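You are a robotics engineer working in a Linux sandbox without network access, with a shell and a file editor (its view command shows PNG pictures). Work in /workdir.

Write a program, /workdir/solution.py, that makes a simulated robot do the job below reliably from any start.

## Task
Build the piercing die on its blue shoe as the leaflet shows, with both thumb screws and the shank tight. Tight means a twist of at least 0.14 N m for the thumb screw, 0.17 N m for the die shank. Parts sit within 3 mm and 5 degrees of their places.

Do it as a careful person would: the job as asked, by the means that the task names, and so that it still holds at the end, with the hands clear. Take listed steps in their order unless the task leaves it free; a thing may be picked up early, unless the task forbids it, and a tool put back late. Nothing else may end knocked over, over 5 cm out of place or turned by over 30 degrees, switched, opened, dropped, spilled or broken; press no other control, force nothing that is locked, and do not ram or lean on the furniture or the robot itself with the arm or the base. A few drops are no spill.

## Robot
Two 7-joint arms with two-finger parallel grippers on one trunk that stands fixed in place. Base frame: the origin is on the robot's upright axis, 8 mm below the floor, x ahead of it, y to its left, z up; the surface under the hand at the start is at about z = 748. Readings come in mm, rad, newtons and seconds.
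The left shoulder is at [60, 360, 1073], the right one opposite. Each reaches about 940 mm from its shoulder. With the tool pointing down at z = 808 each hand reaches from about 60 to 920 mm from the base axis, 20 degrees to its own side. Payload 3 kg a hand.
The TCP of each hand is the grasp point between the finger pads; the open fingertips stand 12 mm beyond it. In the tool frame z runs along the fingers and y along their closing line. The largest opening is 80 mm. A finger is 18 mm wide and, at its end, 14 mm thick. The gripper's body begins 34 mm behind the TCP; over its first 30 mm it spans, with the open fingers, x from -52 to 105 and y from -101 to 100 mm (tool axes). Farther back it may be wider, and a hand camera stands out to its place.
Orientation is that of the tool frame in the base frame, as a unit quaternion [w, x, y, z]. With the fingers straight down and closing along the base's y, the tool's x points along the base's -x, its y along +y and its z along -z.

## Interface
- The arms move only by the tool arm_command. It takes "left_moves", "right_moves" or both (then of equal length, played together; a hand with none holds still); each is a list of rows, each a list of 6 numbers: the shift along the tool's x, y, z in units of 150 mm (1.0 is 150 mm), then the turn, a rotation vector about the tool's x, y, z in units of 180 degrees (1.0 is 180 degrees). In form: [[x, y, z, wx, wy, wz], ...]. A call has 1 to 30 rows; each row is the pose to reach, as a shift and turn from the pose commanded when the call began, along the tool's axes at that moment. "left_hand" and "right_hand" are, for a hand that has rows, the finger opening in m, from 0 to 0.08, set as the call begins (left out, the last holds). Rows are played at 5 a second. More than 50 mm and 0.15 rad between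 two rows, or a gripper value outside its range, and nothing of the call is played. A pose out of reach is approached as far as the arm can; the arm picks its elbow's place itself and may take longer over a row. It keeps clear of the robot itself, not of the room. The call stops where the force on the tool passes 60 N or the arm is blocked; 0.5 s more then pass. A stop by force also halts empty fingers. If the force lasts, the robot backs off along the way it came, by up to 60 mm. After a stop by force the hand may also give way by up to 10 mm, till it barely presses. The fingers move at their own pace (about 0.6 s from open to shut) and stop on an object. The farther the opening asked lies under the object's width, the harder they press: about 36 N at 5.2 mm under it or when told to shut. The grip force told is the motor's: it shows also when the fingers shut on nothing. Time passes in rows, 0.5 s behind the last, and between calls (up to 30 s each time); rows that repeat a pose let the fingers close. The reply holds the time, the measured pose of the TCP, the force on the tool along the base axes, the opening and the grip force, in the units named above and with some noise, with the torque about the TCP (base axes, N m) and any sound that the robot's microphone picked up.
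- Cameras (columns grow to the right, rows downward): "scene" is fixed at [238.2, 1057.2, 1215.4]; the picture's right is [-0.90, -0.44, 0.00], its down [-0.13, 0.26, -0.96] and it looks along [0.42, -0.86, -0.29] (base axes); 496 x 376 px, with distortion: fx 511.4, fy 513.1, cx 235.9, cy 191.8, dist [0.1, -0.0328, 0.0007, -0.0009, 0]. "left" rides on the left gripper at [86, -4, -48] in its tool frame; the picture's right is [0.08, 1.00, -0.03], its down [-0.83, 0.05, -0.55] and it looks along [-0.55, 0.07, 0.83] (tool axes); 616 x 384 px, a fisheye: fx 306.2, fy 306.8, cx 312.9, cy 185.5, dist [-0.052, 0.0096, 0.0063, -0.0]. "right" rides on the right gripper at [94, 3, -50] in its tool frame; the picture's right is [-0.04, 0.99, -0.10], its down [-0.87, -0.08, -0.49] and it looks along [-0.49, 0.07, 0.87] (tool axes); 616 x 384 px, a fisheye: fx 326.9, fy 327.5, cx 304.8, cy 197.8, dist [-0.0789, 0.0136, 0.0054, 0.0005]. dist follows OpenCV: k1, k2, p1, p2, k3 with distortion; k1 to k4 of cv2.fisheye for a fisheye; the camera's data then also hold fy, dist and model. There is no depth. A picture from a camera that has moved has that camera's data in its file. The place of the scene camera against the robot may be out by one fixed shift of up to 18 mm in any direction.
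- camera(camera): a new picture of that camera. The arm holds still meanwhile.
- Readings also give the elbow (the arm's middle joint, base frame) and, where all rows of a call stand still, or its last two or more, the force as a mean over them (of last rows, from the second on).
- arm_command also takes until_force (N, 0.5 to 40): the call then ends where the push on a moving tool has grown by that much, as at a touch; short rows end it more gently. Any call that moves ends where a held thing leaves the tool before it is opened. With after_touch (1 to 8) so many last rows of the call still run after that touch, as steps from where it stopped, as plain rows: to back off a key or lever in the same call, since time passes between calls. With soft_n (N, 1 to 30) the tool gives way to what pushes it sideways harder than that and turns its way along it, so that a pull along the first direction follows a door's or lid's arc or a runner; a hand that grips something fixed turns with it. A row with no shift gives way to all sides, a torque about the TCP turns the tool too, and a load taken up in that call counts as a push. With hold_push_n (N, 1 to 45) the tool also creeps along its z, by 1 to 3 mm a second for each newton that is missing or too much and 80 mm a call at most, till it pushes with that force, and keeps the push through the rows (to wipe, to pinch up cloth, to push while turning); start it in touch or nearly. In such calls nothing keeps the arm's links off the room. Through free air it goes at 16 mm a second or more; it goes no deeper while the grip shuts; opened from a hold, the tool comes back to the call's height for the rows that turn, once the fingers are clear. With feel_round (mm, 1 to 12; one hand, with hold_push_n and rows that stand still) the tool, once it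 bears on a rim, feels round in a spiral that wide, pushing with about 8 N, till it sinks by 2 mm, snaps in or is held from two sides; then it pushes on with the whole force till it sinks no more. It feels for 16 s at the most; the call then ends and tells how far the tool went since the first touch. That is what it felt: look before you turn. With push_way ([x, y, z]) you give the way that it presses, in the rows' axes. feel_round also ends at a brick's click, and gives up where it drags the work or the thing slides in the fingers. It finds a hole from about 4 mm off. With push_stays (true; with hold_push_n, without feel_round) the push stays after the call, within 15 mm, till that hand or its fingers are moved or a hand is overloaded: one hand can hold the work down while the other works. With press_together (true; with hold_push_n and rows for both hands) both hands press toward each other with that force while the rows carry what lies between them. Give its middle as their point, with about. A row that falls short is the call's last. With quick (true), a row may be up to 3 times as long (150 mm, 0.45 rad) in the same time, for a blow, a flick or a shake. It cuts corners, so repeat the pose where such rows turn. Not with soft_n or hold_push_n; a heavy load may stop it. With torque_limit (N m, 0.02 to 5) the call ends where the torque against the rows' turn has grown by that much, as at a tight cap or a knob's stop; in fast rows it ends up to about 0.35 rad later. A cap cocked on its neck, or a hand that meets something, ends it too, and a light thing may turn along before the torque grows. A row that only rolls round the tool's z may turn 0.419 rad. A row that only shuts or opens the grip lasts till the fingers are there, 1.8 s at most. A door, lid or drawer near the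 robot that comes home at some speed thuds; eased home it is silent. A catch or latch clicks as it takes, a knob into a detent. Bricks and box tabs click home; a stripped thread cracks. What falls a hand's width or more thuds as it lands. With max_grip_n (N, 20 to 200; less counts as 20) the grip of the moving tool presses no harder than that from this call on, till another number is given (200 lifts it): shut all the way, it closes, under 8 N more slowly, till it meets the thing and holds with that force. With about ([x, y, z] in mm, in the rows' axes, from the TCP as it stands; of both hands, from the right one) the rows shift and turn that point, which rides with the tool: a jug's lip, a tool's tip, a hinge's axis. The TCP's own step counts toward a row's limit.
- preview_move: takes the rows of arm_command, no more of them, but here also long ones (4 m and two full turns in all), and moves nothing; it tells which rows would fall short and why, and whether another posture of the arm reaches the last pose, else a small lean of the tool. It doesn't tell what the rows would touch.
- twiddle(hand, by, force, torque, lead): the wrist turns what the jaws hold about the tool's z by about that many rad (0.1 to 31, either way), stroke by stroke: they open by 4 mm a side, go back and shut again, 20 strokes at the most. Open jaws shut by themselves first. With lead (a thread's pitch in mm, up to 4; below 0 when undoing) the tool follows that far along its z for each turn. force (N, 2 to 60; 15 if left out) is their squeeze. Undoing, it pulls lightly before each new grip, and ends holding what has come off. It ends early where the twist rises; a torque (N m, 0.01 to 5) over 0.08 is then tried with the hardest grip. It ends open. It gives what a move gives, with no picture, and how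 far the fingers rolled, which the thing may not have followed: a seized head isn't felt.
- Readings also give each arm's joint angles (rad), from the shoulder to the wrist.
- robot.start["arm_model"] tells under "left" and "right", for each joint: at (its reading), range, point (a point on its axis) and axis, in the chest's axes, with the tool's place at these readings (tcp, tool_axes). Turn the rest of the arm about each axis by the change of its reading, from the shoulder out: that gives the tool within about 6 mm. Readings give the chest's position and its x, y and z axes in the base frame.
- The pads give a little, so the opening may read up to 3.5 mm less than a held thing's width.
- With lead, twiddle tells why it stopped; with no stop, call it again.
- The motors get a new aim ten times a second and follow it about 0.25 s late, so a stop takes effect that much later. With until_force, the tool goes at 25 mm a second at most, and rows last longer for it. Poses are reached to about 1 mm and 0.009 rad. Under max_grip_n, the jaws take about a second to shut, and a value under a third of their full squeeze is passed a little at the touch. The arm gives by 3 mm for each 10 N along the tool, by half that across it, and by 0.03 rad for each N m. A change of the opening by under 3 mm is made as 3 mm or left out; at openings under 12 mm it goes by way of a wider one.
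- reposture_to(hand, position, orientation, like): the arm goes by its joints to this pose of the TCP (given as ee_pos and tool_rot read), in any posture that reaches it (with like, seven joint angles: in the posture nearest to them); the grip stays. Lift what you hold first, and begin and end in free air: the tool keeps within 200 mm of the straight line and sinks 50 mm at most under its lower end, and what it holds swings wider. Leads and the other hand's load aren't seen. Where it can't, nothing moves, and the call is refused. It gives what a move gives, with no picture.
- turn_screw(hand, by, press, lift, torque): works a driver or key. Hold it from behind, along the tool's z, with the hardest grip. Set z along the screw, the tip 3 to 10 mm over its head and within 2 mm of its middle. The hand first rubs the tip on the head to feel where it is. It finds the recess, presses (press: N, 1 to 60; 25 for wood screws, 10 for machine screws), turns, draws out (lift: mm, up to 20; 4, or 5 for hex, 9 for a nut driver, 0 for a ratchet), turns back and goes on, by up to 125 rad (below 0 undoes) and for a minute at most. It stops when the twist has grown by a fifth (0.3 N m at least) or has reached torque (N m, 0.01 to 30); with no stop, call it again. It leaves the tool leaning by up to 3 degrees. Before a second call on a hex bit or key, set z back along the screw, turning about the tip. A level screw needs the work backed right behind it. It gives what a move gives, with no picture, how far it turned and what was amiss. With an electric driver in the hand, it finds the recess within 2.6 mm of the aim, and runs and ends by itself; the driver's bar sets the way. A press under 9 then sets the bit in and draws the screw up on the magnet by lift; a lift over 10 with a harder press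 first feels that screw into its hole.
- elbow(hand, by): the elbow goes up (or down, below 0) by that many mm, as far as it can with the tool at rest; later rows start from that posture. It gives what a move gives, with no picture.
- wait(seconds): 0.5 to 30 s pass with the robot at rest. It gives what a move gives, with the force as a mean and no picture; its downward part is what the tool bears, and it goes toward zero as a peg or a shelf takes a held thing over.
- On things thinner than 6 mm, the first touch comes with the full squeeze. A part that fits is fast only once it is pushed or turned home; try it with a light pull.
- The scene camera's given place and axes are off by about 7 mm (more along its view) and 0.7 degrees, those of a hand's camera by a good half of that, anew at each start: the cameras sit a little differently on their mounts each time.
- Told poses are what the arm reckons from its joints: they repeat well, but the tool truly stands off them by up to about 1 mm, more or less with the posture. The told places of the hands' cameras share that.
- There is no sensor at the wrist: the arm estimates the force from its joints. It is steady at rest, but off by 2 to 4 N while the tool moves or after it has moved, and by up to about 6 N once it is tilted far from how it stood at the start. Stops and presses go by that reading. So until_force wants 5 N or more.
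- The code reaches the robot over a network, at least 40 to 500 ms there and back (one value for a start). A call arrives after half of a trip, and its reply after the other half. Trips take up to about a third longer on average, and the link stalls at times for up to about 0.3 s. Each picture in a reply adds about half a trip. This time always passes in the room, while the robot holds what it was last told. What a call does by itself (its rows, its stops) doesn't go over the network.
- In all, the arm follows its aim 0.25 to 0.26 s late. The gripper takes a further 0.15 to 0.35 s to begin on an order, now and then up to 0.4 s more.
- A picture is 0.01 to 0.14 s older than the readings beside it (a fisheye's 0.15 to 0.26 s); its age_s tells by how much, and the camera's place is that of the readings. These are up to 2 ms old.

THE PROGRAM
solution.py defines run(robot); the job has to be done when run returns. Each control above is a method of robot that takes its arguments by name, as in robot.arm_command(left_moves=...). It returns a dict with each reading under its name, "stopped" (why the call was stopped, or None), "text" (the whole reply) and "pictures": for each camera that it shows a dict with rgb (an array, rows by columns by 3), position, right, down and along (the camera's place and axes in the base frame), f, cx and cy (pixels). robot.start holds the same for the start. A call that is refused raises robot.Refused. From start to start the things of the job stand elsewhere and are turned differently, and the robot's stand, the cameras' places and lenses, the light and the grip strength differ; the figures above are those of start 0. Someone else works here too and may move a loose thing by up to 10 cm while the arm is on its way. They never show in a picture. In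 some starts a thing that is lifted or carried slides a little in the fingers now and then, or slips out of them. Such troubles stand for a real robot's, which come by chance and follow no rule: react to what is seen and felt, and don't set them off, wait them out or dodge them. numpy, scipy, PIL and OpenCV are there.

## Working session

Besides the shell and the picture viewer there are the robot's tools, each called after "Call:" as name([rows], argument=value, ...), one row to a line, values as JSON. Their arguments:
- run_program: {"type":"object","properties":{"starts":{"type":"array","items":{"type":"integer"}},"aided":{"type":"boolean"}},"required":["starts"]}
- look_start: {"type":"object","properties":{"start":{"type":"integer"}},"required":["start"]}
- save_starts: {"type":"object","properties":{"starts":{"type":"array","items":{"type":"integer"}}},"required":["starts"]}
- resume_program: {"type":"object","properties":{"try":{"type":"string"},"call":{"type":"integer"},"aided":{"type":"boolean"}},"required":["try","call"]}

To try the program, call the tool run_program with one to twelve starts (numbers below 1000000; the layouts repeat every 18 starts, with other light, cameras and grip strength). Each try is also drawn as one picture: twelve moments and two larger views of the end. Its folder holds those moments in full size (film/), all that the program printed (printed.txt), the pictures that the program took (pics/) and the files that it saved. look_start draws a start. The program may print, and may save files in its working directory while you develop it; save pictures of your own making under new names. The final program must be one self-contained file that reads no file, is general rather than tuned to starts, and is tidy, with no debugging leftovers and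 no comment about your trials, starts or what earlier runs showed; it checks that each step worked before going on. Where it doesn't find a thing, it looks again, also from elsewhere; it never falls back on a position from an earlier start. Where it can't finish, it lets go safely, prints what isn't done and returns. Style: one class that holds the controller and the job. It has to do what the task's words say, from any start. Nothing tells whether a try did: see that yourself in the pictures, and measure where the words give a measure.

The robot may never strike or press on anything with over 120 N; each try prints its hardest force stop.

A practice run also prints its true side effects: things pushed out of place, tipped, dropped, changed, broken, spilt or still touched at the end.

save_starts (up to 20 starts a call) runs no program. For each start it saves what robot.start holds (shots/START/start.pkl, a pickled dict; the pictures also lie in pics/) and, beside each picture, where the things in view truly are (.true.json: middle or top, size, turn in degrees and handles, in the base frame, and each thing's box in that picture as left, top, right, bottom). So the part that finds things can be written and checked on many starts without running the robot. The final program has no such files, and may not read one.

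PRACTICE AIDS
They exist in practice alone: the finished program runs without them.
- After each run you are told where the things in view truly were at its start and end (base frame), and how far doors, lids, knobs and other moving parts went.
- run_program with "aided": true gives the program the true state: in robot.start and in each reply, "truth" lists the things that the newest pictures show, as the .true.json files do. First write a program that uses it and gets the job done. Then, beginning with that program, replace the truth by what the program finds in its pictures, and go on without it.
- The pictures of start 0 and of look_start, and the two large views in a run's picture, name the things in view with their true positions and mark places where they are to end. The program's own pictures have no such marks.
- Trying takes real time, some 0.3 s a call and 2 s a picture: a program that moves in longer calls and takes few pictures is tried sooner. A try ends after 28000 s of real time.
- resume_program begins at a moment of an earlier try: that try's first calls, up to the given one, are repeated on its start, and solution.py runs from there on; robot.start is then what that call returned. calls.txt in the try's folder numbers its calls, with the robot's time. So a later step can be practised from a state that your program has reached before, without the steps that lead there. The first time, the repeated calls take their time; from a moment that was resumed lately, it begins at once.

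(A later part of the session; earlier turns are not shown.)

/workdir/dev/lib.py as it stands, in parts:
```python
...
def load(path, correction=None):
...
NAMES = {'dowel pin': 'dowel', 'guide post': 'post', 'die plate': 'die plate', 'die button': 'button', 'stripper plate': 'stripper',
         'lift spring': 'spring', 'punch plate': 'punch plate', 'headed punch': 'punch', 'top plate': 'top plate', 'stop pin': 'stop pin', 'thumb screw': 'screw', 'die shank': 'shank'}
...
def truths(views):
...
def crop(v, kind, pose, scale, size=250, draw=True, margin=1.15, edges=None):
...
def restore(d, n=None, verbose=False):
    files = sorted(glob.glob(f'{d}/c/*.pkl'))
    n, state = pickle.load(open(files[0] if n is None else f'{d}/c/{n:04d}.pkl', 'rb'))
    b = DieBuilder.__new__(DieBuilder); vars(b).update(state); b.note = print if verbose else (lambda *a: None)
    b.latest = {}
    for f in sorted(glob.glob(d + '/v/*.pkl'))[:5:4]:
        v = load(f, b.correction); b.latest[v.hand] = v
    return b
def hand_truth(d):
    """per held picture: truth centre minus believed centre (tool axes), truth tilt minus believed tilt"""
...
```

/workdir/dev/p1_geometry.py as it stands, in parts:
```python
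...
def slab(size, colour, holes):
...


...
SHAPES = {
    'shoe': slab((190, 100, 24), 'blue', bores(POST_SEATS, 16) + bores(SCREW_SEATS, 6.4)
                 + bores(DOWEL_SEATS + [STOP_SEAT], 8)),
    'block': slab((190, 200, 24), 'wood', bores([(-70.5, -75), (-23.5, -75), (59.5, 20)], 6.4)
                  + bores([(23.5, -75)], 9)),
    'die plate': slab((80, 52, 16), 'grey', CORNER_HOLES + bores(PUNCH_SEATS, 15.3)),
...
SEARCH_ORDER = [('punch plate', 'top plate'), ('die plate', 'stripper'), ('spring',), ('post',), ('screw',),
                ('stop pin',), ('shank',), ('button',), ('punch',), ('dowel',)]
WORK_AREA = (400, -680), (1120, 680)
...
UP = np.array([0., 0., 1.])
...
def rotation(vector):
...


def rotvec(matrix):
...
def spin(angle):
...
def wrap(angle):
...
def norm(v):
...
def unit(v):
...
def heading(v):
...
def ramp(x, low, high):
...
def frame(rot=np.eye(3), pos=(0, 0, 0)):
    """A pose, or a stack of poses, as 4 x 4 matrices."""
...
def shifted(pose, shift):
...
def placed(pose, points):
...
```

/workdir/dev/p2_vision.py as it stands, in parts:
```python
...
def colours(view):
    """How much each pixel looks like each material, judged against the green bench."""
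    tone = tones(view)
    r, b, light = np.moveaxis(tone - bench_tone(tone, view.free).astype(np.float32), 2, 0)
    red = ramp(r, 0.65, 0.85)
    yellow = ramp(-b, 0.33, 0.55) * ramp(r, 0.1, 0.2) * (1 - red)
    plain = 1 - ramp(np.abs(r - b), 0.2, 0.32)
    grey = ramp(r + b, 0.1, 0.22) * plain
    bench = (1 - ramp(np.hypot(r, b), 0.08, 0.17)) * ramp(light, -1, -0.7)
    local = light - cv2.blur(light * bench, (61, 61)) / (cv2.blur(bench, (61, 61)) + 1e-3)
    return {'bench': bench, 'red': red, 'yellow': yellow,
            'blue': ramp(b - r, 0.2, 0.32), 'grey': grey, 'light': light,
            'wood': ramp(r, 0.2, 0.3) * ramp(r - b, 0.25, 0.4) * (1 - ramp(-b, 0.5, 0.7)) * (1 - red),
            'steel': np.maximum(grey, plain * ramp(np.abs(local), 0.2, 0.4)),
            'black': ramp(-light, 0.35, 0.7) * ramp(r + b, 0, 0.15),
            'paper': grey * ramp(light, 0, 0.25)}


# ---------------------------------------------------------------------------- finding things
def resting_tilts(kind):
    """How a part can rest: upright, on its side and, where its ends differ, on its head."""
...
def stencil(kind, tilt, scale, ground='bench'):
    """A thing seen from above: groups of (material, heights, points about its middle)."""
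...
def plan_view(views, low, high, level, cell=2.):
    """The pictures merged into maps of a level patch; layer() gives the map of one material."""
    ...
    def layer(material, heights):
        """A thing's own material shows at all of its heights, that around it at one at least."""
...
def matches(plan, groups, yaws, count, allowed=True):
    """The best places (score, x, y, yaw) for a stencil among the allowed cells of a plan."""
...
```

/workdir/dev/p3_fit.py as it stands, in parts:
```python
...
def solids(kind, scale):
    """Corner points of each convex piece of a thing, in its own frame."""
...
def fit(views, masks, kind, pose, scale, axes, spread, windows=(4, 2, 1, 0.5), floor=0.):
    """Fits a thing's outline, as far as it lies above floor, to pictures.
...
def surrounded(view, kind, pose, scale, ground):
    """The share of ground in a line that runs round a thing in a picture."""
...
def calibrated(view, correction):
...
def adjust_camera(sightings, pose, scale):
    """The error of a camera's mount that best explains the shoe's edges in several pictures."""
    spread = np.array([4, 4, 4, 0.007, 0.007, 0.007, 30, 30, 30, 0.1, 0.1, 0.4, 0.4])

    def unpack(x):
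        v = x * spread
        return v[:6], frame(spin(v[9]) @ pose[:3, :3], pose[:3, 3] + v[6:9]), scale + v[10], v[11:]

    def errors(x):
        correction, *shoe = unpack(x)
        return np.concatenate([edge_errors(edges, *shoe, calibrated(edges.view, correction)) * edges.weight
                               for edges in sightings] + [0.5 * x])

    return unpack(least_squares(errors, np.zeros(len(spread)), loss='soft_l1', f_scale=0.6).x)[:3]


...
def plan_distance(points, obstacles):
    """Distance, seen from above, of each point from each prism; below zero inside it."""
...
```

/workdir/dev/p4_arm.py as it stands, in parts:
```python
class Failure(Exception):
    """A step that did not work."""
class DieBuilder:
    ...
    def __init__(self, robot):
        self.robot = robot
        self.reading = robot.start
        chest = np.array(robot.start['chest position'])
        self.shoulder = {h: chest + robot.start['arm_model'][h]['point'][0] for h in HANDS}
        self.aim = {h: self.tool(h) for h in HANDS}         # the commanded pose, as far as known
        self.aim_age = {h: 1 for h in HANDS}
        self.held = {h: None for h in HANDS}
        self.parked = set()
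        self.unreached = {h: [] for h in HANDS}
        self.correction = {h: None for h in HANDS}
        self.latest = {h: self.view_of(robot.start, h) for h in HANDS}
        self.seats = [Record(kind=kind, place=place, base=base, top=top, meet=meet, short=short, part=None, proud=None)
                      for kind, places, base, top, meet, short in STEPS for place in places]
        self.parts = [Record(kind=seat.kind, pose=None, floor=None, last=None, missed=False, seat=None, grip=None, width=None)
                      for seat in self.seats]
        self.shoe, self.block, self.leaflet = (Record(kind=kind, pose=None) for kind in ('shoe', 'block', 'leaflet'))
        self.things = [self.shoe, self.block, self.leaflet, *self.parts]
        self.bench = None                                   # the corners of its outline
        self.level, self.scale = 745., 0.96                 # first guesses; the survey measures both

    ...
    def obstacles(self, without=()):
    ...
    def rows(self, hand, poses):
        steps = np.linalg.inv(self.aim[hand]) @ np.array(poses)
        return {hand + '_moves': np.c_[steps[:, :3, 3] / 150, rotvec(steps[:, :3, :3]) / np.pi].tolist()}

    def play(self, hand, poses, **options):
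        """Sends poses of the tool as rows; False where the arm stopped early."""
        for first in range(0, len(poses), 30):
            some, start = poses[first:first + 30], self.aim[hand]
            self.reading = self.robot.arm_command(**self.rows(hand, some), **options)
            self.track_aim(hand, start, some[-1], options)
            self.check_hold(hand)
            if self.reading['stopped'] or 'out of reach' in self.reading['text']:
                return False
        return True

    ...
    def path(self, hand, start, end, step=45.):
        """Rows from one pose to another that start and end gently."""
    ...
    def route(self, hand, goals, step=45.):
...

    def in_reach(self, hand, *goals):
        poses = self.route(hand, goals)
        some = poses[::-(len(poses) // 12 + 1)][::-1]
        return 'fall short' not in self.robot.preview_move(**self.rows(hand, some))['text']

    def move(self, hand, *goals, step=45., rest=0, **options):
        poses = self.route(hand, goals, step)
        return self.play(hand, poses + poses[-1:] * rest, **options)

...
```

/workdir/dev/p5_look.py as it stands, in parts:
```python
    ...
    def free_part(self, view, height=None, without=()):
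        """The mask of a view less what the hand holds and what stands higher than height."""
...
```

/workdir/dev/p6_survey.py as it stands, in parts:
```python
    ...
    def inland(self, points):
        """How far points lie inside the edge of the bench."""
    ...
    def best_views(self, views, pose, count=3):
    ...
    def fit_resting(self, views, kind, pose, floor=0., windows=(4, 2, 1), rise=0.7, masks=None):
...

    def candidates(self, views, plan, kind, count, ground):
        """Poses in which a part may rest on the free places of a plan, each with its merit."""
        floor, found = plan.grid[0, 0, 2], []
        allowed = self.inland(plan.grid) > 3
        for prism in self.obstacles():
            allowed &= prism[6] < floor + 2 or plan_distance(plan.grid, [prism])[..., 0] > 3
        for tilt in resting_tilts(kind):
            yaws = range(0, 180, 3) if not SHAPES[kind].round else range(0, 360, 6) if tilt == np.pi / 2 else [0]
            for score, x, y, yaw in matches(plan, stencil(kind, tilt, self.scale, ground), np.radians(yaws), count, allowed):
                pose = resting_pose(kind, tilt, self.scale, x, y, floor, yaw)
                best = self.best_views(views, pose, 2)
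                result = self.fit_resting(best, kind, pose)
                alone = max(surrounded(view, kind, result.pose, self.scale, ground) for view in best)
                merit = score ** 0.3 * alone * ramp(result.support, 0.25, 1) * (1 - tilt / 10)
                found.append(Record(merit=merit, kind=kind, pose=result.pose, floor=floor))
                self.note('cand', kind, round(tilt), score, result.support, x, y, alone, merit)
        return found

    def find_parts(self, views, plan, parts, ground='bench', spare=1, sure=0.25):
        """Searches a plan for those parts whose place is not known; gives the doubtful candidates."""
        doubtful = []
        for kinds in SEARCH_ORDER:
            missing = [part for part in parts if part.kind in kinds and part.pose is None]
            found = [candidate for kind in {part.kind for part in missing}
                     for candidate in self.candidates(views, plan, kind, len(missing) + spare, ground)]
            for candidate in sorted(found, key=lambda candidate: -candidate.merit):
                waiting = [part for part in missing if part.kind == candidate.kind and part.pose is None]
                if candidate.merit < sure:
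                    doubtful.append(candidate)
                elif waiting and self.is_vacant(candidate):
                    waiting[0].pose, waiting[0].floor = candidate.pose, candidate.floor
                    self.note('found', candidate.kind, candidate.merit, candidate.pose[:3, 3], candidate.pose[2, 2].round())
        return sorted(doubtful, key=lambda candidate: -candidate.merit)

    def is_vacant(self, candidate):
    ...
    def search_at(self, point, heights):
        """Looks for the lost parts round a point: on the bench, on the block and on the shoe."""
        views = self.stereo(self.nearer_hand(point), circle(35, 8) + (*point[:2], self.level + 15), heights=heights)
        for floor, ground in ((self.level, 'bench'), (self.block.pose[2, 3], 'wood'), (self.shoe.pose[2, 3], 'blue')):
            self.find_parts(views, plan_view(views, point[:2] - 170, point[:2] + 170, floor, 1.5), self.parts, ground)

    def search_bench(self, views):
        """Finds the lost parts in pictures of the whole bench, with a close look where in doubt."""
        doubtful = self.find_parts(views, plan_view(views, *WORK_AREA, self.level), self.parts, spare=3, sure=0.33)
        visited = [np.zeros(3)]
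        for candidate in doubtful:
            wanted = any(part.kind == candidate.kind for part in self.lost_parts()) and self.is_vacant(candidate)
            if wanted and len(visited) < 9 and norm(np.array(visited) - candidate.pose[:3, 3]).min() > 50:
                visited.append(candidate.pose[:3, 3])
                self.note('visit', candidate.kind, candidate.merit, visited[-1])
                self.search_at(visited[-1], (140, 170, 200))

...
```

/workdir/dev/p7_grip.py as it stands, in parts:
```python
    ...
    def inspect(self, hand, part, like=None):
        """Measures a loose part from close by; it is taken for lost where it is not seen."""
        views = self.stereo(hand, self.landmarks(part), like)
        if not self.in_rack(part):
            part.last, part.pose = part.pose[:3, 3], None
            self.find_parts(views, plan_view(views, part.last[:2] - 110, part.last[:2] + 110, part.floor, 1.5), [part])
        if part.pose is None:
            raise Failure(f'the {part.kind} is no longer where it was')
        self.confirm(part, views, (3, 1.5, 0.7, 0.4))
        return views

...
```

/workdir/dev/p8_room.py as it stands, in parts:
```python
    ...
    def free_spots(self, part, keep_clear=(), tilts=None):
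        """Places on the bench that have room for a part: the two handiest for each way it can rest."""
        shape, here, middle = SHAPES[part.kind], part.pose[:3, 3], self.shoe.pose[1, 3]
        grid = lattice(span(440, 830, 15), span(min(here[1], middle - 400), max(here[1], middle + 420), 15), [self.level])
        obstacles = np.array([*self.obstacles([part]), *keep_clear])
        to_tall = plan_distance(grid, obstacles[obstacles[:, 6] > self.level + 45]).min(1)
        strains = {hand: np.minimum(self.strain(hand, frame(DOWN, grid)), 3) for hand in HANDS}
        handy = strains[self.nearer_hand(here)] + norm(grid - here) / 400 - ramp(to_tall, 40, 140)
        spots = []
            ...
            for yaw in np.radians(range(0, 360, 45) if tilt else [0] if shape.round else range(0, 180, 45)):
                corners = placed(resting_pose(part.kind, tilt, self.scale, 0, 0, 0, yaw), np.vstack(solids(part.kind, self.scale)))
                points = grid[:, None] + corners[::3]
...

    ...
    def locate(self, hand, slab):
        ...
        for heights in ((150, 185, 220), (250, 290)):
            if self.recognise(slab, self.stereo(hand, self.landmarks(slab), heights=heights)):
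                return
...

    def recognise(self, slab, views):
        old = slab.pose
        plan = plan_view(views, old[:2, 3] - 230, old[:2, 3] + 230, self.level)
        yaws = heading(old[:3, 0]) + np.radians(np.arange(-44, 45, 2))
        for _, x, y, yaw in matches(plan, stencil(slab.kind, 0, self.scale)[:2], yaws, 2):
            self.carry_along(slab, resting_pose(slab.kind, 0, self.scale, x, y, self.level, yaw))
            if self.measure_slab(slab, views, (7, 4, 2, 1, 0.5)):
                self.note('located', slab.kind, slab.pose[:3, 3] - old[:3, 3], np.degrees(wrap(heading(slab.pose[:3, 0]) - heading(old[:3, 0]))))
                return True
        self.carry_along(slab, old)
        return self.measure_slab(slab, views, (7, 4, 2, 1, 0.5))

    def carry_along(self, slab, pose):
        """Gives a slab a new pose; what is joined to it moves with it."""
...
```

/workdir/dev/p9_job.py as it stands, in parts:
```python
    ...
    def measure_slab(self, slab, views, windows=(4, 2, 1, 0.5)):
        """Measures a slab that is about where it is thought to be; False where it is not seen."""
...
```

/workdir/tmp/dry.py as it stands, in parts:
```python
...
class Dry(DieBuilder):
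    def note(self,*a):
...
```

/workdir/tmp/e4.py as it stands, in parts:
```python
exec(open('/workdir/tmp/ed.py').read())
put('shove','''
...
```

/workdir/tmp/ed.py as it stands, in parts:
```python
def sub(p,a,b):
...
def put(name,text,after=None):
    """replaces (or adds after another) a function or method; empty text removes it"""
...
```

```bash
cd /workdir; grep "hold_push" runs/020_start197/trace.txt | head -10 | sed "s/'push_way[^}]*}//; s/arm_command//; s/M\[.*//" | cut -c1-130; for s in 195 182 186 187 193 194 196; do echo $s $(grep "drag \|located" runs/020_start$s/log.txt | head -9 | awk '{if($4=="drag"){gsub(/[\[\]]/," "); printf "| F%s %.0f", $NF, sqrt($(NF-3)^2+$(NF-2)^2)} else {gsub(/[\[\]]/," "); printf " >%.0f ", sqrt($(NF-3)^2+$(NF-2)^2)}}'); done; ./lgr 020_start197 310 600 "slab\|confirm\|found\|located" | grep -v " drag " | tail -9;  grep -m3 "passe\|force on" runs/020_start197/trace.txt | cut -c1-330
```

```text
180  {'right_moves': 29, 'hold_push_n': 32,  t370.6 [726.5, -60.6, 778.4] F[8.7, 3.3, 23.5] 
194  {'right_moves': 29, 'hold_push_n': 45,  t400.0 [719.9, -64.0, 780.5] F[22.3, 0.3, 39.5] 
208  {'right_moves': 29, 'hold_push_n': 45,  t428.9 [653.3, -70.4, 779.8] F[23.3, -1.4, 41.1] 
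222  {'right_moves': 15, 'hold_push_n': 45,  t453.7 [670.9, -69.4, 780.7] F[-0.1, 0.4, 1.4] 
235  {'right_moves': 15, 'hold_push_n': 45,  t477.8 [648.0, -69.1, 780.0] F[24.0, 2.3, 44.1] 
249  {'right_moves': 11, 'hold_push_n': 45,  t503.5 [653.5, -72.4, 779.8] F[-2.4, 1.1, -1.0] 
262  {'right_moves': 11, 'hold_push_n': 45,  t527.0 [655.6, -73.4, 779.6] F[-2.4, 0.2, 4.3] 
275  {'right_moves': 11, 'hold_push_n': 45,  t550.2 [653.5, -71.3, 779.8] F[-4.9, -0.7, 4.8] 
288  {'right_moves': 11, 'hold_push_n': 45,  t573.3 [655.3, -72.2, 779.6] F[-3.2, 1.1, 4.3] 
301  {'right_moves': 11, 'hold_push_n': 45,  t595.6 [654.3, -72.5, 779.4] F[-2.1, 0.5, 2.6] 
195 >0 | F32 90 >77 | F32 47 >39 >1 >52 >53
182 >0 | F32 90 >86 >2 | F16 41 >35 >2 >0 >53
186 >0 | F32 90 >71 | F32 50 >40 >0 >50 >52 >39
187 >0 | F32 90 >75 | F32 88 >69 | F32 19 >7 | F45 12 >5
193 >0 | F32 90 >86 | F32 89 >82
194 >0 | F32 66 >65
196 >0 | F32 90 >87 | F32 23 >19
[311 t610] site shoe [-20. 0. 0.] 0.57 [632.67 -72.3 767.82]
[450 t854] FAILURE the shoe does not slide
[452 t858] site shoe [-10. 0. 0.] 0.39 [632.14 -75.01 767.96]
[577 t1071] CHECKPOINT dowel
[584 t1091] plan dowel left 0.94 [-2.07 -0. -4.27] [ 0.04 -0.12 -0.99] [ 0.03 -0.13 -0.99]
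[593 t1109] grip 6.70 7.68 [-1.73 -0. -4.45] [-0.1 0.7 -0.1]
[594 t1111] FAILURE the dowel slipped out of the fingers
145 arm_command {'left_moves': 12, 'until_force': 7} t290.1 [560.3, -221.8, 758.4] F[-0.2, -0.1, 1.8] M[-0.01, -0.05, 0.01] gap 47.3 46.3 q7 0.105 stopped in row 12 (left hand): the force on the tool changed by as much as was asked; the commanded pose now lies on the row's line, as far along as the tool got
165 arm_command {'left_moves': 12, 'until_force': 7} t334.1 [545.1, -176.9, 758.5] F[-1.2, -0.5, 2.3] M[-0.01, -0.21, -0.13] gap 47.3 45.9 q7 0.077 stopped in row 11 (left hand): the force on the tool changed by as much as was asked; the commanded pose now lies on the row's line, as far along as the tool got
179 arm_command {'right_moves': 10, 'until_force': 7} t363.8 [811.4, -56.7, 780.9] F[-0.9, -0.1, 0.3] M[-0.09, -0.13, -0.21] gap 56.0 0.1 q7 -0.248 stopped in row 10 (right hand): the force on the tool changed by as much as was asked; the commanded pose now lies on the row's line, as far along as the tool got
```

```bash
cd /workdir; awk '$1==221||$1==222||$1==249||$1==594||$1==595' runs/020_start197/trace.txt | sed "s/'push_way[^}]*}//; s/arm_command//; s/M\[[^]]*\]//" | cut -c1-330; awk '$1>=588 && $1<=593' runs/020_start197/trace.txt | sed "s/arm_command//; s/M\[[^]]*\]//" | cut -c1-130; python - <<'EOF'
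import pickle,glob,numpy as np
for n in sorted(glob.glob('runs/020_start197/v/06[0-2]*.pkl'))[:2]:
    v,st,T=pickle.load(open(n,'rb')); print(v['n'],[(t['centre'],t['tilt']) for t in T if 'dowel' in t['name']])
for n in sorted(glob.glob('runs/020_start193/v/06[5-9]*.pkl')):
    v,st,T=pickle.load(open(n,'rb')); print(v['n'],[(t['centre'],t['tilt']) for t in T if 'thumb' in t['name']],end=' ')
EOF
```

```text
221  {'right_moves': 10, 'until_force': 7} t451.2 [669.8, -70.2, 779.4] F[-1.0, -0.6, 1.5]  gap 56.0 0.0 q7 -0.183 stopped in row 10 (right hand): the force on the tool changed by as much as was asked; the commanded pose now lies on the row's line, as far along as the tool got
222  {'right_moves': 15, 'hold_push_n': 45,  t453.7 [670.9, -69.4, 780.7] F[-0.1, 0.4, 1.4]  gap 56.0 0.1 q7 -0.171 stopped in row 8 (right hand): the force on the tool passed its limit at 60 N (the readings are from after the stop); the commanded pose is now the measured one
249  {'right_moves': 11, 'hold_push_n': 45,  t503.5 [653.5, -72.4, 779.8] F[-2.4, 1.1, -1.0]  gap 56.0 0.2 q7 -0.305 stopped in row 5 (right hand): the force on the tool passed its limit at 60 N (the readings are from after the stop); the commanded pose is now the measured one
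594  {'left_moves': 6} t1111.1 [742.7, 278.0, 817.2] F[-0.2, 1.2, 0.4]  gap 0.0 32.5 q7 -1.386 stopped in row 6 (left hand): the held thing left the tool; the commanded pose is now the measured one
595  {'left_moves': 4} t1112.9 [742.7, 278.1, 856.7] F[0.4, 0.5, 0.3]  gap 0.0 33.1 q7 -1.365 
588  {'left_moves': 1, 'left_hand': 0.017684357085319218} t1100.5 [740.8, 277.7, 825.2] F[-0.3, 0.7, 1.6]  gap 17.3 0.0 q7 -1.389 
589  {'left_moves': 4, 'until_force': 10} t1102.7 [742.0, 278.4, 803.8] F[1.5, 1.0, 0.8]  gap 17.3 0.1 q7 -1.398 
590  {'left_moves': 4, 'until_force': 10} t1104.6 [742.1, 279.3, 783.0] F[-0.2, 0.3, 0.2]  gap 17.3 0.0 q7 -1.405 
591  {'left_moves': 2, 'until_force': 10} t1106.1 [742.0, 279.2, 783.1] F[-0.2, 0.2, 0.2]  gap 17.3 0.0 q7 -1.405 
592  {'left_moves': 2, 'until_force': 10} t1107.5 [742.0, 278.1, 783.2] F[0.6, 0.8, 0.4]  gap 17.3 0.1 q7 -1.403 
593  {'left_moves': 1, 'left_hand': 0.0} t1109.2 [742.8, 278.2, 783.4] F[-0.1, 0.7, -0.1]  gap 6.7 45.8 q7 -1.403 
602 [([743.0, 277.0, 768.0], 0), ([726.0, 235.0, 768.0], 0)]
605 [([743.0, 277.0, 768.0], 0), ([726.0, 235.0, 768.0], 0)]
650 [([626.0, -561.0, 754.0], 78), ([637.0, -111.0, 787.0], 0)] 653 [([626.0, -561.0, 754.0], 78), ([637.0, -111.0, 787.0], 0)] 656 [([626.0, -561.0, 754.0], 78), ([637.0, -111.0, 787.0], 0)] 659 [([626.0, -561.0, 754.0], 78), ([637.0, -111.0, 787.0], 0)] 662 [([626.0, -561.0, 754.0], 78), ([637.0, -111.0, 787.0], 0)] 671 [([661.0, -129.0, 860.0], 18)] 674 [([695.0, -90.0, 821.0], 48)] 677 [([600.0, -160.0, 838.0], 12)] 688 [([614.0, -157.0, 801.0], 79), ([637.0, -111.0, 787.0], 0)] 692 [([614.0, -157.0, 801.0], 79)] 695 [([614.0, -157.0, 801.0], 79)] 
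```

```bash
cd /workdir; cat > tmp/ht.py <<'EOF'
exec(open('/workdir/dev/lib.py').read())
for d in sys.argv[1:]:
    o=hand_truth(d)
    print(d[-3:],len(o),*[f'{n} {k} {e.round(1)} {t:.0f};' for n,k,e,t in o if norm(e)>2.3 or abs(t)>2.5])
EOF
python tmp/ht.py runs/020_start19[3457] runs/020_start18[267] | sed 's/  */ /g' | cut -c1-900
```

```text
193 24 671 screw [-0.6 -0.1 0.5] -12; 674 screw [-0.8 0.6 1.1] -12; 677 screw [-1.2 -0.7 0.2] 12;
194 27
195 48 278 button [-0. -1.3 2.1] -0; 389 stripper [-1.4 -1. 2.1] 1; 392 stripper [-1.5 -0.8 1.8] 1; 532 screw [-0.7 -0.5 2.7] 0; 538 screw [ 0.1 -0.8 2.7] -0; 670 spring [-0.6 -0.2 -2.3] -0;
197 0
182 51 157 dowel [-0.7 -0.3 -2.5] 1; 160 dowel [-0.2 -0.7 -2.3] 1; 275 button [ 0.1 0.2 -4.5] 1; 278 button [-0.2 0.7 -4.6] 1; 281 button [ 0.2 0.3 -4.5] 1;
186 48
187 21
```

```bash
cd /workdir; ./lgr 020_start182 262 300 "slab\|confirm"; ./lgr 020_start182 150 170 "slab\|confirm" | grep "grip\|hand\|touch\|wrung"; cat runs/020_*/log.txt | grep "in hand" | awk '{s=($6=="plate"||$6=="pin")?$7:$7; k=$6; v=($7=="plate"||$7=="pin")?$8:$7; a[k]=a[k]" "substr(v,2,3)} END{for(k in a) print k,a[k]}'; grep -h "shove \|located\|BACK" runs/020_start195/log.txt | tail -9 | sed 's/ r[0-9]*\]/]/; s/  */ /g' | cut -c1-75
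```

```text
[263 t413] in hand button 0.72 91 [-0.06 0.23 -0.28] [-0.01 0. 0.02] foot [-0.06 0.24 -0.28]
[265 t416] touch button left 14.93 of 15.05 [ 0.65 -0.42 14.93] [ 1.2 1.2 -1.4]
[266 t420] wrung 12 [ 1.19 -0.89 14.8 ] [ 1. -0.6 11.6]
[267 t437] felt [-1.13 -1.24 14.59] [ 2.9 -2.2 6.3]
[268 t440] wrung 20 [-0.4 -0.13 14.5 ] [ 0.1 0.5 18.9]
[269 t457] felt [ 2.26 -0.57 14.21] [-0.8 2.2 7.6]
[270 t461] wrung 30 [ 3.57 -1.58 11.08] [-1.8 2.5 28.7]
[281 t474] in hand button 0.16 91 [-0.04 0.1 -0.16] [-0. 0. 0.01] foot [-0.04 0.1 -0.16]
[286 t481] touch button left 11.31 of 15.05 [ 0.11 0.05 11.31] [ 0.7 0.3 -0.4]
[287 t484] wrung 12 [ 0.35 -0.62 8.58] [ 0.4 -2. 10.7]
[291 t489] SEATED button 0.55 [-0.82 0.91 -0.16] [('die button', (12.9))]
[297 t500] pressed 15 1.12 [ 3.1 1.5 13.5]
[299 t503] CHECKPOINT stop pin
[150 t247] grip 6.60 7.52 [-1.98 0. -4.18] [ 1. 0.5 -1.2]
[160 t260] in hand dowel 0.39 82 [-0.08 0.14 -0.34] [-0.01 -0.02 0. ] foot [-0.09 0.15 -0.34]
[162 t264] touch dowel left 5.82 of 11.28 [0.01 0.25 5.82] [ 0.2 -0.4 -1.4]
[163 t268] wrung 12 [-0.43 0. -1.48] [ 0.7 -0.1 11.5]
shank  .72 .65 .71
dowel  .64 .39 .58 .67 .87 .66 .81 .59 .75 .74 .70 .85
punch  .95 .69 .64 .95 .61 .58 .93 .72 .74
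die  .95 .95 .99 .99 .91 .99
stripper  .96 .88 .94 .97 .89 .96
top  .95 .99 .97
spring  .43 .58 .47 .52 .39 .54
post  .82 .75 .74 .82 .80 .83
screw  .81 .83 .71 .70 .79 .73 .81 .68 .62 .84
button  .81 .72 .16 .66 .77 .80 .88 .92 .88 .79 .76 .80 .81
stop  .78 .74 .82 .80 .65 .75
[129 t222] located shoe [ 0.08 -0.01 -0.05] -0.016
[143 t247] located shoe [-56.5 -52.32 0.06] 6.777
[157 t269] located shoe [-30.51 -25. 0.03] 6.189
[954 t2044] located shoe [-0.26 -1. 1.12] 0.067
[954 t2044] shove right 1 [ 40.13 108.99 -0. ] [682.56 -2.09 766.47] [ 0.18
[975 t2084] located shoe [32.64 40.64 -0.06] -0.136
[975 t2084] shove right 1 [30.18 57.87 0. ] [715.08 38.62 766.41] [ 0.18 0.
[993 t2118] located shoe [30.37 42.99 -0.18] 0.024
[993 t2118] BACK [23.59 5.64 0. ] 13.825
```

```bash
cd /workdir; grep "found screw" runs/020_start187/log.txt | cut -c1-90 | head -4; awk '{n=substr($1,2)+0; if(n>=405&&n<=417) print}' runs/020_start187/log.txt | grep -v stage | cut -c1-120 | tail -6; grep "fixture\|calibrated" runs/020_start192/log.txt | cut -c1-140 | head -5; grep "cand strip" runs/020_start192/log.txt | head -3; python - <<'EOF'
exec(open('/workdir/dev/lib.py').read())
fs=sorted(glob.glob('runs/020_start187/v/041*.pkl'))[-2:]+[sorted(glob.glob('runs/020_start192/v/*.pkl'))[i] for i in (4,16)]
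ims=[load(f).rgb[...,::-1] for f in fs]; print(fs)
cv2.imwrite('tmp/a.png',np.vstack([np.hstack(ims[:2]),np.hstack(ims[2:])]))
EOF
```

```text
[68 t98 r147] found screw 0.662 [547.42 273.28 742.5 ] 0.000
[87 t137 r203] found screw 0.315 [ 590.6 -161.   779.6] 1.000
[724 t1020 r1228] found screw 0.272 [ 578.84 -174.7   779.53] 1.000
[740 t1051 r1252] found screw 0.360 [ 545.62 -267.8   779.53] 1.000
[417 t658 r900] cand screw 0 0.405 0.240 555.599 -260.495 0.765 0.000
[417 t658 r900] cand screw 2 0.189 0.319 600.599 -113.495 0.918 0.043
[417 t658 r900] cand screw 2 0.150 0.391 609.599 -125.495 0.977 0.088
[417 t658 r900] cand screw 3 0.982 0.306 615.599 -134.495 0.966 0.050
[417 t658 r900] cand screw 3 0.612 0.492 603.599 -134.495 0.961 0.183
[417 t658 r900] FAILURE the screw is no longer where it was
[28 t31 r42] fixture leaflet 0.610 925.000 -270.000 -102.000 733.000
[28 t31 r44] fixture shoe 0.446 732.500 -207.500 -114.000 733.000
[28 t31 r48] fixture block 0.187 777.500 120.000 -195.000 733.000
[46 t65 r82] calibrated right [1.45 6.68 1.14] [ 1.01 -0.08 -0.55] [ 733.88 -206.37  759.32] -23.539 0.980 735.814
[104 t146 r160] cand stripper 0 0.255 0.228 498.000 -546.000 0.761 0.000
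[104 t146 r160] cand stripper 0 0.240 0.292 528.000 -528.000 0.902 0.033
[104 t146 r160] cand stripper 0 0.229 0.311 718.000 -386.000 0.804 0.042
['runs/020_start187/v/0414.pkl', 'runs/020_start187/v/0417.pkl', 'runs/020_start192/v/0019.pkl', 'runs/020_start192/v/0057.pkl']
```

View /workdir/tmp/a.png

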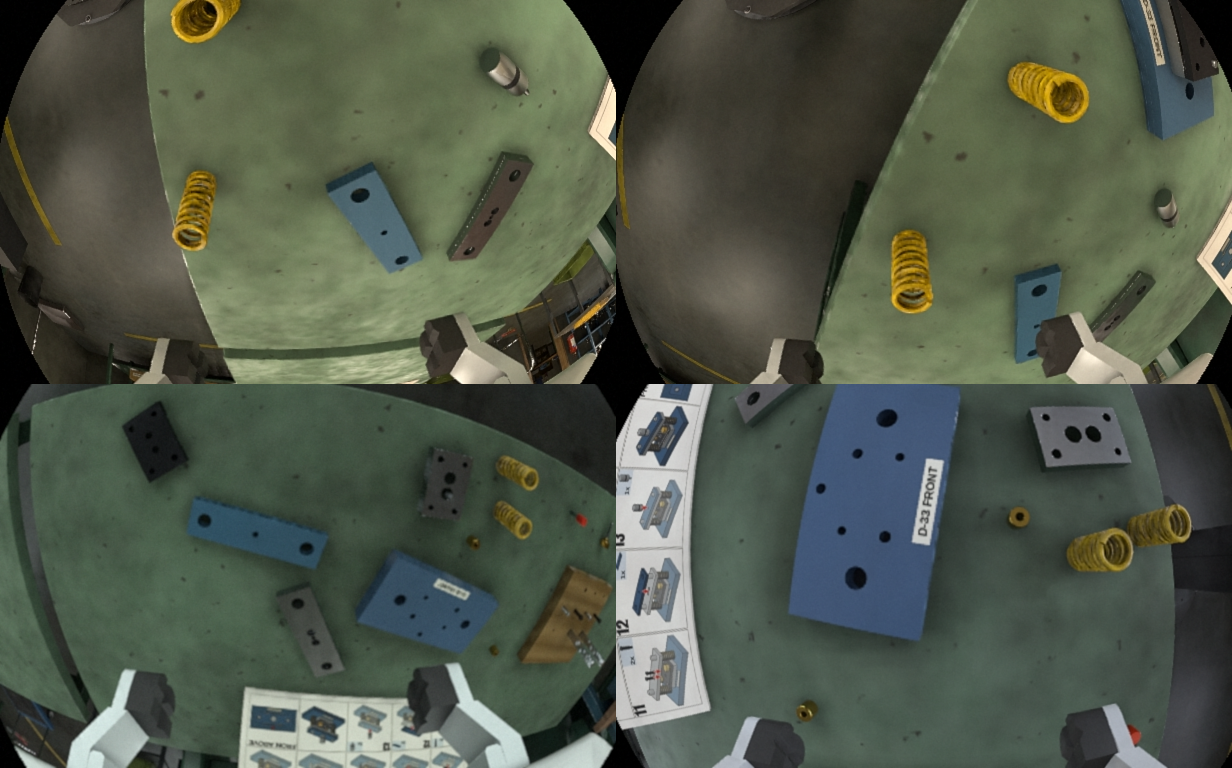

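```bash
cd /workdir; cat > tmp/e5.py <<'EOF'
exec(open('/workdir/tmp/ed.py').read())
# preview: unwrapped turns
put('in_reach','''
    def in_reach(self, hand, *goals):
        poses = self.route(hand, goals)
        rows = self.rows(hand, poses[::-(len(poses) // 30 + 1)][::-1])
        for before, row in zip(rows, rows[1:]):         # a preview wants turns that run on past 180 degrees
            row[3:] = min((row[3:], row[3:] - 2 * unit(row[3:])), key=lambda turn: norm(turn - before[3:]))
        return 'fall short' not in self.robot.preview_move(**{hand + '_moves': rows.tolist()})['text']
''')
sub('p4',"return {hand + '_moves': np.c_[steps[:, :3, 3] / 150, rotvec(steps[:, :3, :3]) / np.pi].tolist()}","return np.c_[steps[:, :3, 3] / 150, rotvec(steps[:, :3, :3]) / np.pi]")
sub('p4',"self.robot.arm_command(**self.rows(hand, some), **options)","self.robot.arm_command(**{hand + '_moves': self.rows(hand, some).tolist()}, **options)")
# tipped resting poses
put('resting_pose','''
def tipped_tilt(kind):
    """The tilt of a lying part whose thin end has sunk to the ground."""
    (_, neck, radius, _), *stem = SHAPES[kind].steps
    return np.pi / 2 - min((np.arctan2(radius - r, neck - end) for _, end, r, _ in stem), default=0)


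def resting_pose(kind, tilt, scale, x, y, level, yaw):
    """The pose of a thing at rest with its middle over (x, y); lying, its top points to yaw."""
    rot = spin(yaw) @ rotation([0, tilt, 0])
    pose = frame(rot, (x, y, 0) + rot[:, 2] * SHAPES[kind].length * scale / 2)
    return shifted(pose, (level - placed(pose, np.vstack(solids(kind, scale)))[:, 2].min()) * UP)
''')
put('candidates','''
    def candidates(self, views, plan, kind, count, ground):
        """Poses in which a part may rest on the free places of a plan, each with its merit."""
        floor, found = plan.grid[0, 0, 2], []
        allowed = self.inland(plan.grid) > 3
        for prism in self.obstacles():
            allowed &= prism[6] < floor + 2 or plan_distance(plan.grid, [prism])[..., 0] > 3
        for tilt in resting_tilts(kind):
            lying = tilt == np.pi / 2
            yaws = range(0, 180, 3) if not SHAPES[kind].round else range(0, 360, 6) if lying else [0]
            for score, x, y, yaw in matches(plan, stencil(kind, tilt, self.scale, ground), np.radians(yaws), count, allowed):
                poses = [resting_pose(kind, t, self.scale, x, y, floor, yaw) for t in {tilt, tipped_tilt(kind) if lying else tilt}]
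                best = self.best_views(views, poses[0], 2)
                result = max((self.fit_resting(best, kind, pose) for pose in poses), key=lambda result: result.support)
                alone = max(surrounded(view, kind, result.pose, self.scale, ground) for view in best)
                shown = ramp(max(edges.share for edges in result.edges), 0.3, 0.7)
                merit = score ** 0.3 * alone * shown * ramp(result.support, 0.25, 1) * (1 - tilt / 10)
                found.append(Record(merit=merit, kind=kind, pose=result.pose, floor=floor))
                self.note('cand', kind, round(tilt), score, result.support, x, y, alone, shown, merit)
        return found
''')
put('find_parts','''
    def find_parts(self, views, area, floor, parts, ground='bench', spare=1, sure=0.25):
        """Searches an area for those parts whose place is not known; gives the doubtful candidates."""
        def unexplained():
            return [Record(**{**vars(view), 'free': self.free_part(view, floor)}) for view in views]

        plan, doubtful = plan_view(unexplained(), *area, floor, 2. if area is WORK_AREA else 1.5), []
        for kinds in SEARCH_ORDER:
            missing = [part for part in parts if part.kind in kinds and part.pose is None]
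            found = [candidate for kind in {part.kind for part in missing}
                     for candidate in self.candidates(unexplained(), plan, kind, len(missing) + spare, ground)]
            for candidate in sorted(found, key=lambda candidate: -candidate.merit):
                waiting = [part for part in missing if part.kind == candidate.kind and part.pose is None]
                if candidate.merit < sure:
                    doubtful.append(candidate)
                elif waiting and self.is_vacant(candidate):
                    waiting[0].pose, waiting[0].floor = candidate.pose, candidate.floor
                    self.note('found', candidate.kind, candidate.merit, candidate.pose[:3, 3], candidate.pose[2, 2].round(1))
        return sorted(doubtful, key=lambda candidate: -candidate.merit)
''')
sub('p6',"self.find_parts(views, plan_view(views, point[:2] - 170, point[:2] + 170, floor, 1.5), self.parts, ground)","self.find_parts(views, around(point, 170), floor, self.parts, ground)")
sub('p6',"self.find_parts(views, plan_view(views, *WORK_AREA, self.level), self.parts, spare=3, sure=0.33)","self.find_parts(views, WORK_AREA, self.level, self.parts, spare=3, sure=0.33)")
sub('p7',"self.find_parts(views, plan_view(views, part.last[:2] - 110, part.last[:2] + 110, part.floor, 1.5), [part])","self.find_parts(views, around(part.last, 110), part.floor, [part], part.ground)")
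sub('p8',"plan_view(views, old[:2, 3] - 230, old[:2, 3] + 230, self.level)","plan_view(views, *around(old[:3, 3], 230), self.level)")
sub('p6',"waiting[0].pose, waiting[0].floor = candidate.pose, candidate.floor","waiting[0].pose, waiting[0].floor, waiting[0].ground = candidate.pose, floor, ground")
sub('p4',"pose=None, floor=None, last=None, missed=False, seat=None, grip=None, width=None)\n                      for seat","pose=None, floor=None, ground=None, last=None, missed=False,\n                             slot=None, seat=None, grip=None, width=None) for seat")
put('around','''
def around(point, reach):
    return point[:2] - reach, point[:2] + reach
''',after='span')
sub('p2',"""    return {'bench': bench,""","""    maps = {'bench': bench,""")
sub('p2',"""            'paper': grey * ramp(light, 0, 0.25)}
""","""            'paper': grey * ramp(light, 0, 0.25)}
    return {name: values.astype(np.float32) for name, values in maps.items()}
""")
EOF
python tmp/e5.py; cat > tmp/t11.py <<'EOF'
exec(open('/workdir/dev/lib.py').read())
import time,resource
for d in sys.argv[1:]:
    fs=sorted(glob.glob(d+'/v/*.pkl')); cs=sorted(glob.glob(d+'/c/*.pkl'))
    b=restore(d); t0=time.time()
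    views=[load(f,b.correction) for f in fs[:8]]
    T=truths(views+[Record(truth=pickle.load(open(f,'rb'))[2]) for f in fs[8:20]])
    log=[]; b.note=lambda *a: log.append(a)
    for p in b.parts:
        if p.kind not in('post','dowel','punch'): p.pose=None
    doubt=b.find_parts(views,WORK_AREA,b.level,b.parts,spare=3,sure=0.33)
    def err(kind,pose):
        c=placed(pose,(0,0,-SHAPES[kind].length*b.scale/2)); return min([norm(t['centre']-c) for t in T if NAMES[t['name']]==kind]+[999])
    bad=[(p.kind,None if p.pose is None else (round(err(p.kind,p.pose)),p.pose[:3,3].round())) for p in b.parts if p.pose is None or err(p.kind,p.pose)>5]
    print(d[-12:],round(time.time()-t0),'low',[(a[1],round(float(a[2]),2)) for a in log if a[0]=='found' and a[2]<0.45],'BAD',bad,[(c.kind,round(float(c.merit),2),round(err(c.kind,c.pose))) for c in doubt if any(c.kind==k for k,_ in bad)][:3],resource.getrusage(0).ru_maxrss//1000,flush=True)
EOF
export OMP_NUM_THREADS=1; (python tmp/t11.py runs/020_start19* > tmp/d1.txt 2>&1 & python tmp/t11.py runs/020_start18* runs/012_start18[159] > tmp/d2.txt 2>&1; wait); cat tmp/d1.txt tmp/d2.txt | cut -c1-260
```

```text
020_start190 10 low [] BAD [('shank', (999, array([ 880., -212.,  758.])))] [('shank', 0.32, 999), ('shank', 0.11, 999), ('shank', 0.1, 999)] 360
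Traceback (most recent call last):
  File "/workdir/tmp/t11.py", line 5, in <module>
    b=restore(d); t0=time.time()
  File "<string>", line 61, in restore
IndexError: list index out of range
020_start180 10 low [] BAD [('screw', (98, array([734.,  13., 759.]))), ('shank', (999, array([899., 133., 760.])))] [('shank', 0.25, 999), ('screw', 0.18, 122), ('screw', 0.15, 36)] 379
020_start182 10 low [] BAD [('screw', (125, array([523., 292., 752.]))), ('shank', (999, array([593., 215., 753.])))] [('screw', 0.14, 227), ('shank', 0.11, 999), ('screw', 0.11, 34)] 379
020_start183 9 low [] BAD [] [] 426
020_start186 10 low [] BAD [('screw', (240, array([608., 194., 755.]))), ('shank', (999, array([513., 436., 757.])))] [('screw', 0.18, 401), ('screw', 0.16, 387), ('screw', 0.11, 257)] 426
020_start187 9 low [] BAD [('screw', None), ('shank', (999, array([ 760., -151.,  744.])))] [('shank', 0.22, 999), ('shank', 0.2, 999), ('shank', 0.19, 999)] 433
012_start181 9 low [] BAD [('screw', (240, array([ 521., -487.,  741.]))), ('shank', (999, array([584., -99., 742.])))] [('screw', 0.22, 34), ('shank', 0.14, 999), ('shank', 0.11, 999)] 433
012_start185 9 low [('screw', 0.42)] BAD [('screw', (135, array([704., 226., 751.]))), ('shank', (999, array([657.,  95., 752.])))] [('shank', 0.11, 999), ('shank', 0.09, 999), ('screw', 0.09, 330)] 477
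012_start189 9 low [] BAD [('screw', (131, array([609., 168., 753.]))), ('shank', (999, array([795., 404., 754.])))] [('shank', 0.21, 999), ('shank', 0.2, 999), ('shank', 0.17, 999)] 477
```

```bash
cd /workdir; python - <<'EOF'
exec(open('/workdir/tmp/ed.py').read())
sub('/workdir/dev/lib.py',"""    n, state = pickle.load(open(files[0] if n is None else f'{d}/c/{n:04d}.pkl', 'rb'))
""","""    f = (files[0] if files else sorted(glob.glob(d + '/v/*.pkl'))[-1]) if n is None else f'{d}/v/{n:04d}.pkl' if os.path.exists(f'{d}/v/{n:04d}.pkl') else f'{d}/c/{n:04d}.pkl'
    state = pickle.load(open(f, 'rb'))[1]
    for p in state['parts']:
        for k, x in dict(ground='bench', missed=False, slot=None, width=None).items(): vars(p).setdefault(k, x)
""")
EOF
cat > tmp/t12.py <<'EOF'
exec(open('/workdir/dev/lib.py').read())
d='runs/020_start192'; fs=sorted(glob.glob(d+'/v/*.pkl'))
b=restore(d); print(b.correction)
for f in fs[14:23]:
    v=load(f); st=Record(**v.state)
    r=fit([v],[v.free],'shoe',st.shoe.pose,st.scale,st.shoe.pose,(8,8,0,.01,.01,.05,.05),windows=(9,5,3,2,1,.5))
    print(v.hand,round(r.support,2),(r.pose-st.shoe.pose)[:2,3].round(),end='; ')
views=[load(f,b.correction) for f in fs[:8]]
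plan=plan_view(views,(450,-620),(600,-460),b.level,1.)
L=[plan.layer(m,h) for m,h,_ in stencil('stripper',0,b.scale)]
pose=resting_pose('stripper',0,b.scale,513,-537,b.level,np.radians(-158-90))
bv=b.best_views(views,pose,2); r=b.fit_resting(bv,'stripper',pose); print(r.support)
cv2.imwrite('tmp/a.png',np.hstack([cv2.resize(np.dstack([l]*3)*255,(250,250)) for l in L]+[crop(v,'stripper',r.pose,b.scale)[...,::-1] for v in bv]))
EOF
python tmp/t12.py
```

```text
{'left': array([-15.58,  10.82,   3.51,  -0.01,  -0.  ,   0.  ]), 'right': array([ 1.45,  6.68,  1.14,  0.02, -0.  , -0.01])}
left 1.0 [4. 6.]; left 0.82 [ -9. -15.]; left 0.1 [3. 6.]; left 0.19 [-3.  9.]; left 0.15 [-1. -4.]; left 0.17 [2. 2.]; left 0.3 [2. 8.]; left 0.2 [ 1. -5.]; left 0.18 [-6. -4.]; 0.28191489361702127[ WARN:0@1.336] global loadsave.cpp:1063 imwrite_ Unsupported depth image for selected encoder is fallbacked to CV_8U.
```

View /workdir/tmp/a.png

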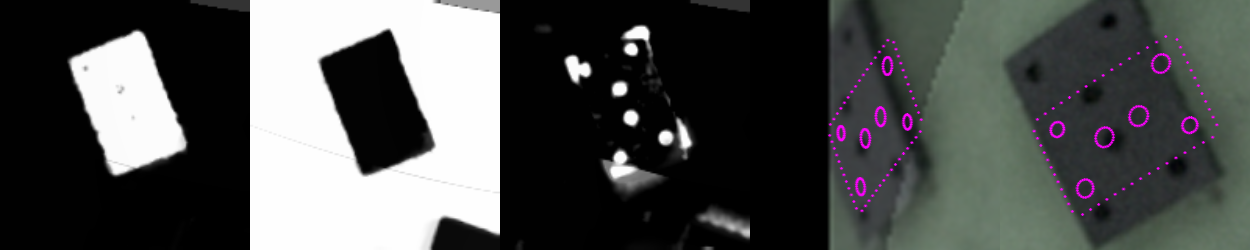

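```bash
cd /workdir; grep "calibrated" runs/020_start192/log.txt | cut -c1-140; cat > tmp/e6.py <<'EOF'
exec(open('/workdir/tmp/ed.py').read())
put('calibrate','''
    def likely_poses(self, slab, views):
        """Where pictures show a slab on the bench, near where it was and turned much the same."""
        plan = plan_view(views, *around(slab.pose[:3, 3], 230), self.level)
        yaws = heading(slab.pose[:3, 0]) + np.radians(np.arange(-44, 45, 2))
        return [resting_pose(slab.kind, 0, self.scale, x, y, self.level, yaw)
                for _, x, y, yaw in matches(plan, stencil(slab.kind, 0, self.scale)[:2], yaws, 2)] + [slab.pose]

    def calibrate(self, hand):
        """Looks at the shoe from several sides to learn the camera's mount, the scale and the level."""
        views, sightings, guess = [], [], (self.shoe.pose, self.scale)
        points = SHAPES['shoe'].holes * (1.15, 1.15, 0)
        while len(views) < 10 and len(sightings) < 6:
            view = self.look(hand, placed(self.shoe.pose, points), heights=(170, 200, 235), unlike=views, room=25)
            views.append(view)
            result = max((fit([view], [view.free], 'shoe', pose, self.scale, pose, (8, 8, 0, 0.01, 0.01, 0.05, 0.05),
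                              (9, 5, 3, 2, 1, 0.5)) for pose in self.likely_poses(self.shoe, [view])),
                         key=lambda result: result.support)
            self.note('sighting', result.support)
            if result.support > 0.7:
                sightings += result.edges
                self.correction[hand], self.shoe.pose, self.scale = adjust_camera(sightings, *guess)
                self.level = self.shoe.pose[2, 3] - SHAPES['shoe'].length * self.scale
        if len(sightings) < 4:
            raise Failure('the shoe is not seen clearly')
        self.note('calibrated', hand, self.correction[hand][:3], np.degrees(self.correction[hand][3:]), self.shoe.pose[:3, 3], np.degrees(heading(self.shoe.pose[:3, 1])), self.scale, self.level)
''')
put('recognise','''
    def recognise(self, slab, views):
        old = slab.pose
        for pose in self.likely_poses(slab, views):
            self.carry_along(slab, pose)
            if self.measure_slab(slab, views, (7, 4, 2, 1, 0.5)):
                self.note('located', slab.kind, slab.pose[:3, 3] - old[:3, 3], np.degrees(wrap(heading(slab.pose[:3, 0]) - heading(old[:3, 0]))))
                return True
        return False
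''')
sub('p3',"0.007, 30, 30, 30, 0.1, 0.1, 0.4, 0.4])","0.007, 15, 15, 15, 0.1, 0.05, 0.4, 0.4])")
EOF
python tmp/e6.py; cat > tmp/t13.py <<'EOF'
exec(open('/workdir/dev/lib.py').read())
d=sys.argv[1]; fs=sorted(glob.glob(d+'/v/*.pkl'))
vs=[load(f) for f in fs[8:26]]
b=restore(d,vs[0].n); b.note=lambda *a: print(*[round(x,3) if isinstance(x,float) else x for x in a[1:]],end=' | ')
for hand in ('right','left'):
    it=iter([v for v in vs if v.hand==hand])
    def look(h,*a,**k):
        v=next(it); v.camera=v.told if b.correction[h] is None else calibrated(v,b.correction[h]); return v
    b.look=look; b.calibrate(hand); print()
EOF
python tmp/t13.py runs/020_start192
```

```text
[46 t65 r82] calibrated right [1.45 6.68 1.14] [ 1.01 -0.08 -0.55] [ 733.88 -206.37  759.32] -23.539 0.980 735.814
1.0 | 0.952 | 0.997 | 1.0 | 1.0 | 0.938 | right [1.44 6.67 1.14] [ 1.   -0.08 -0.55] [ 733.88 -206.37  759.32] -23.538 0.98 735.806 | 
1.0 | 0.968 | 0.872 | 0.962 | 0.996 | 1.0 | left [ 6.1   1.01 12.59] [0.01 0.03 0.49] [ 734.15 -206.59  756.41] -23.736 0.981 732.856 | 
```

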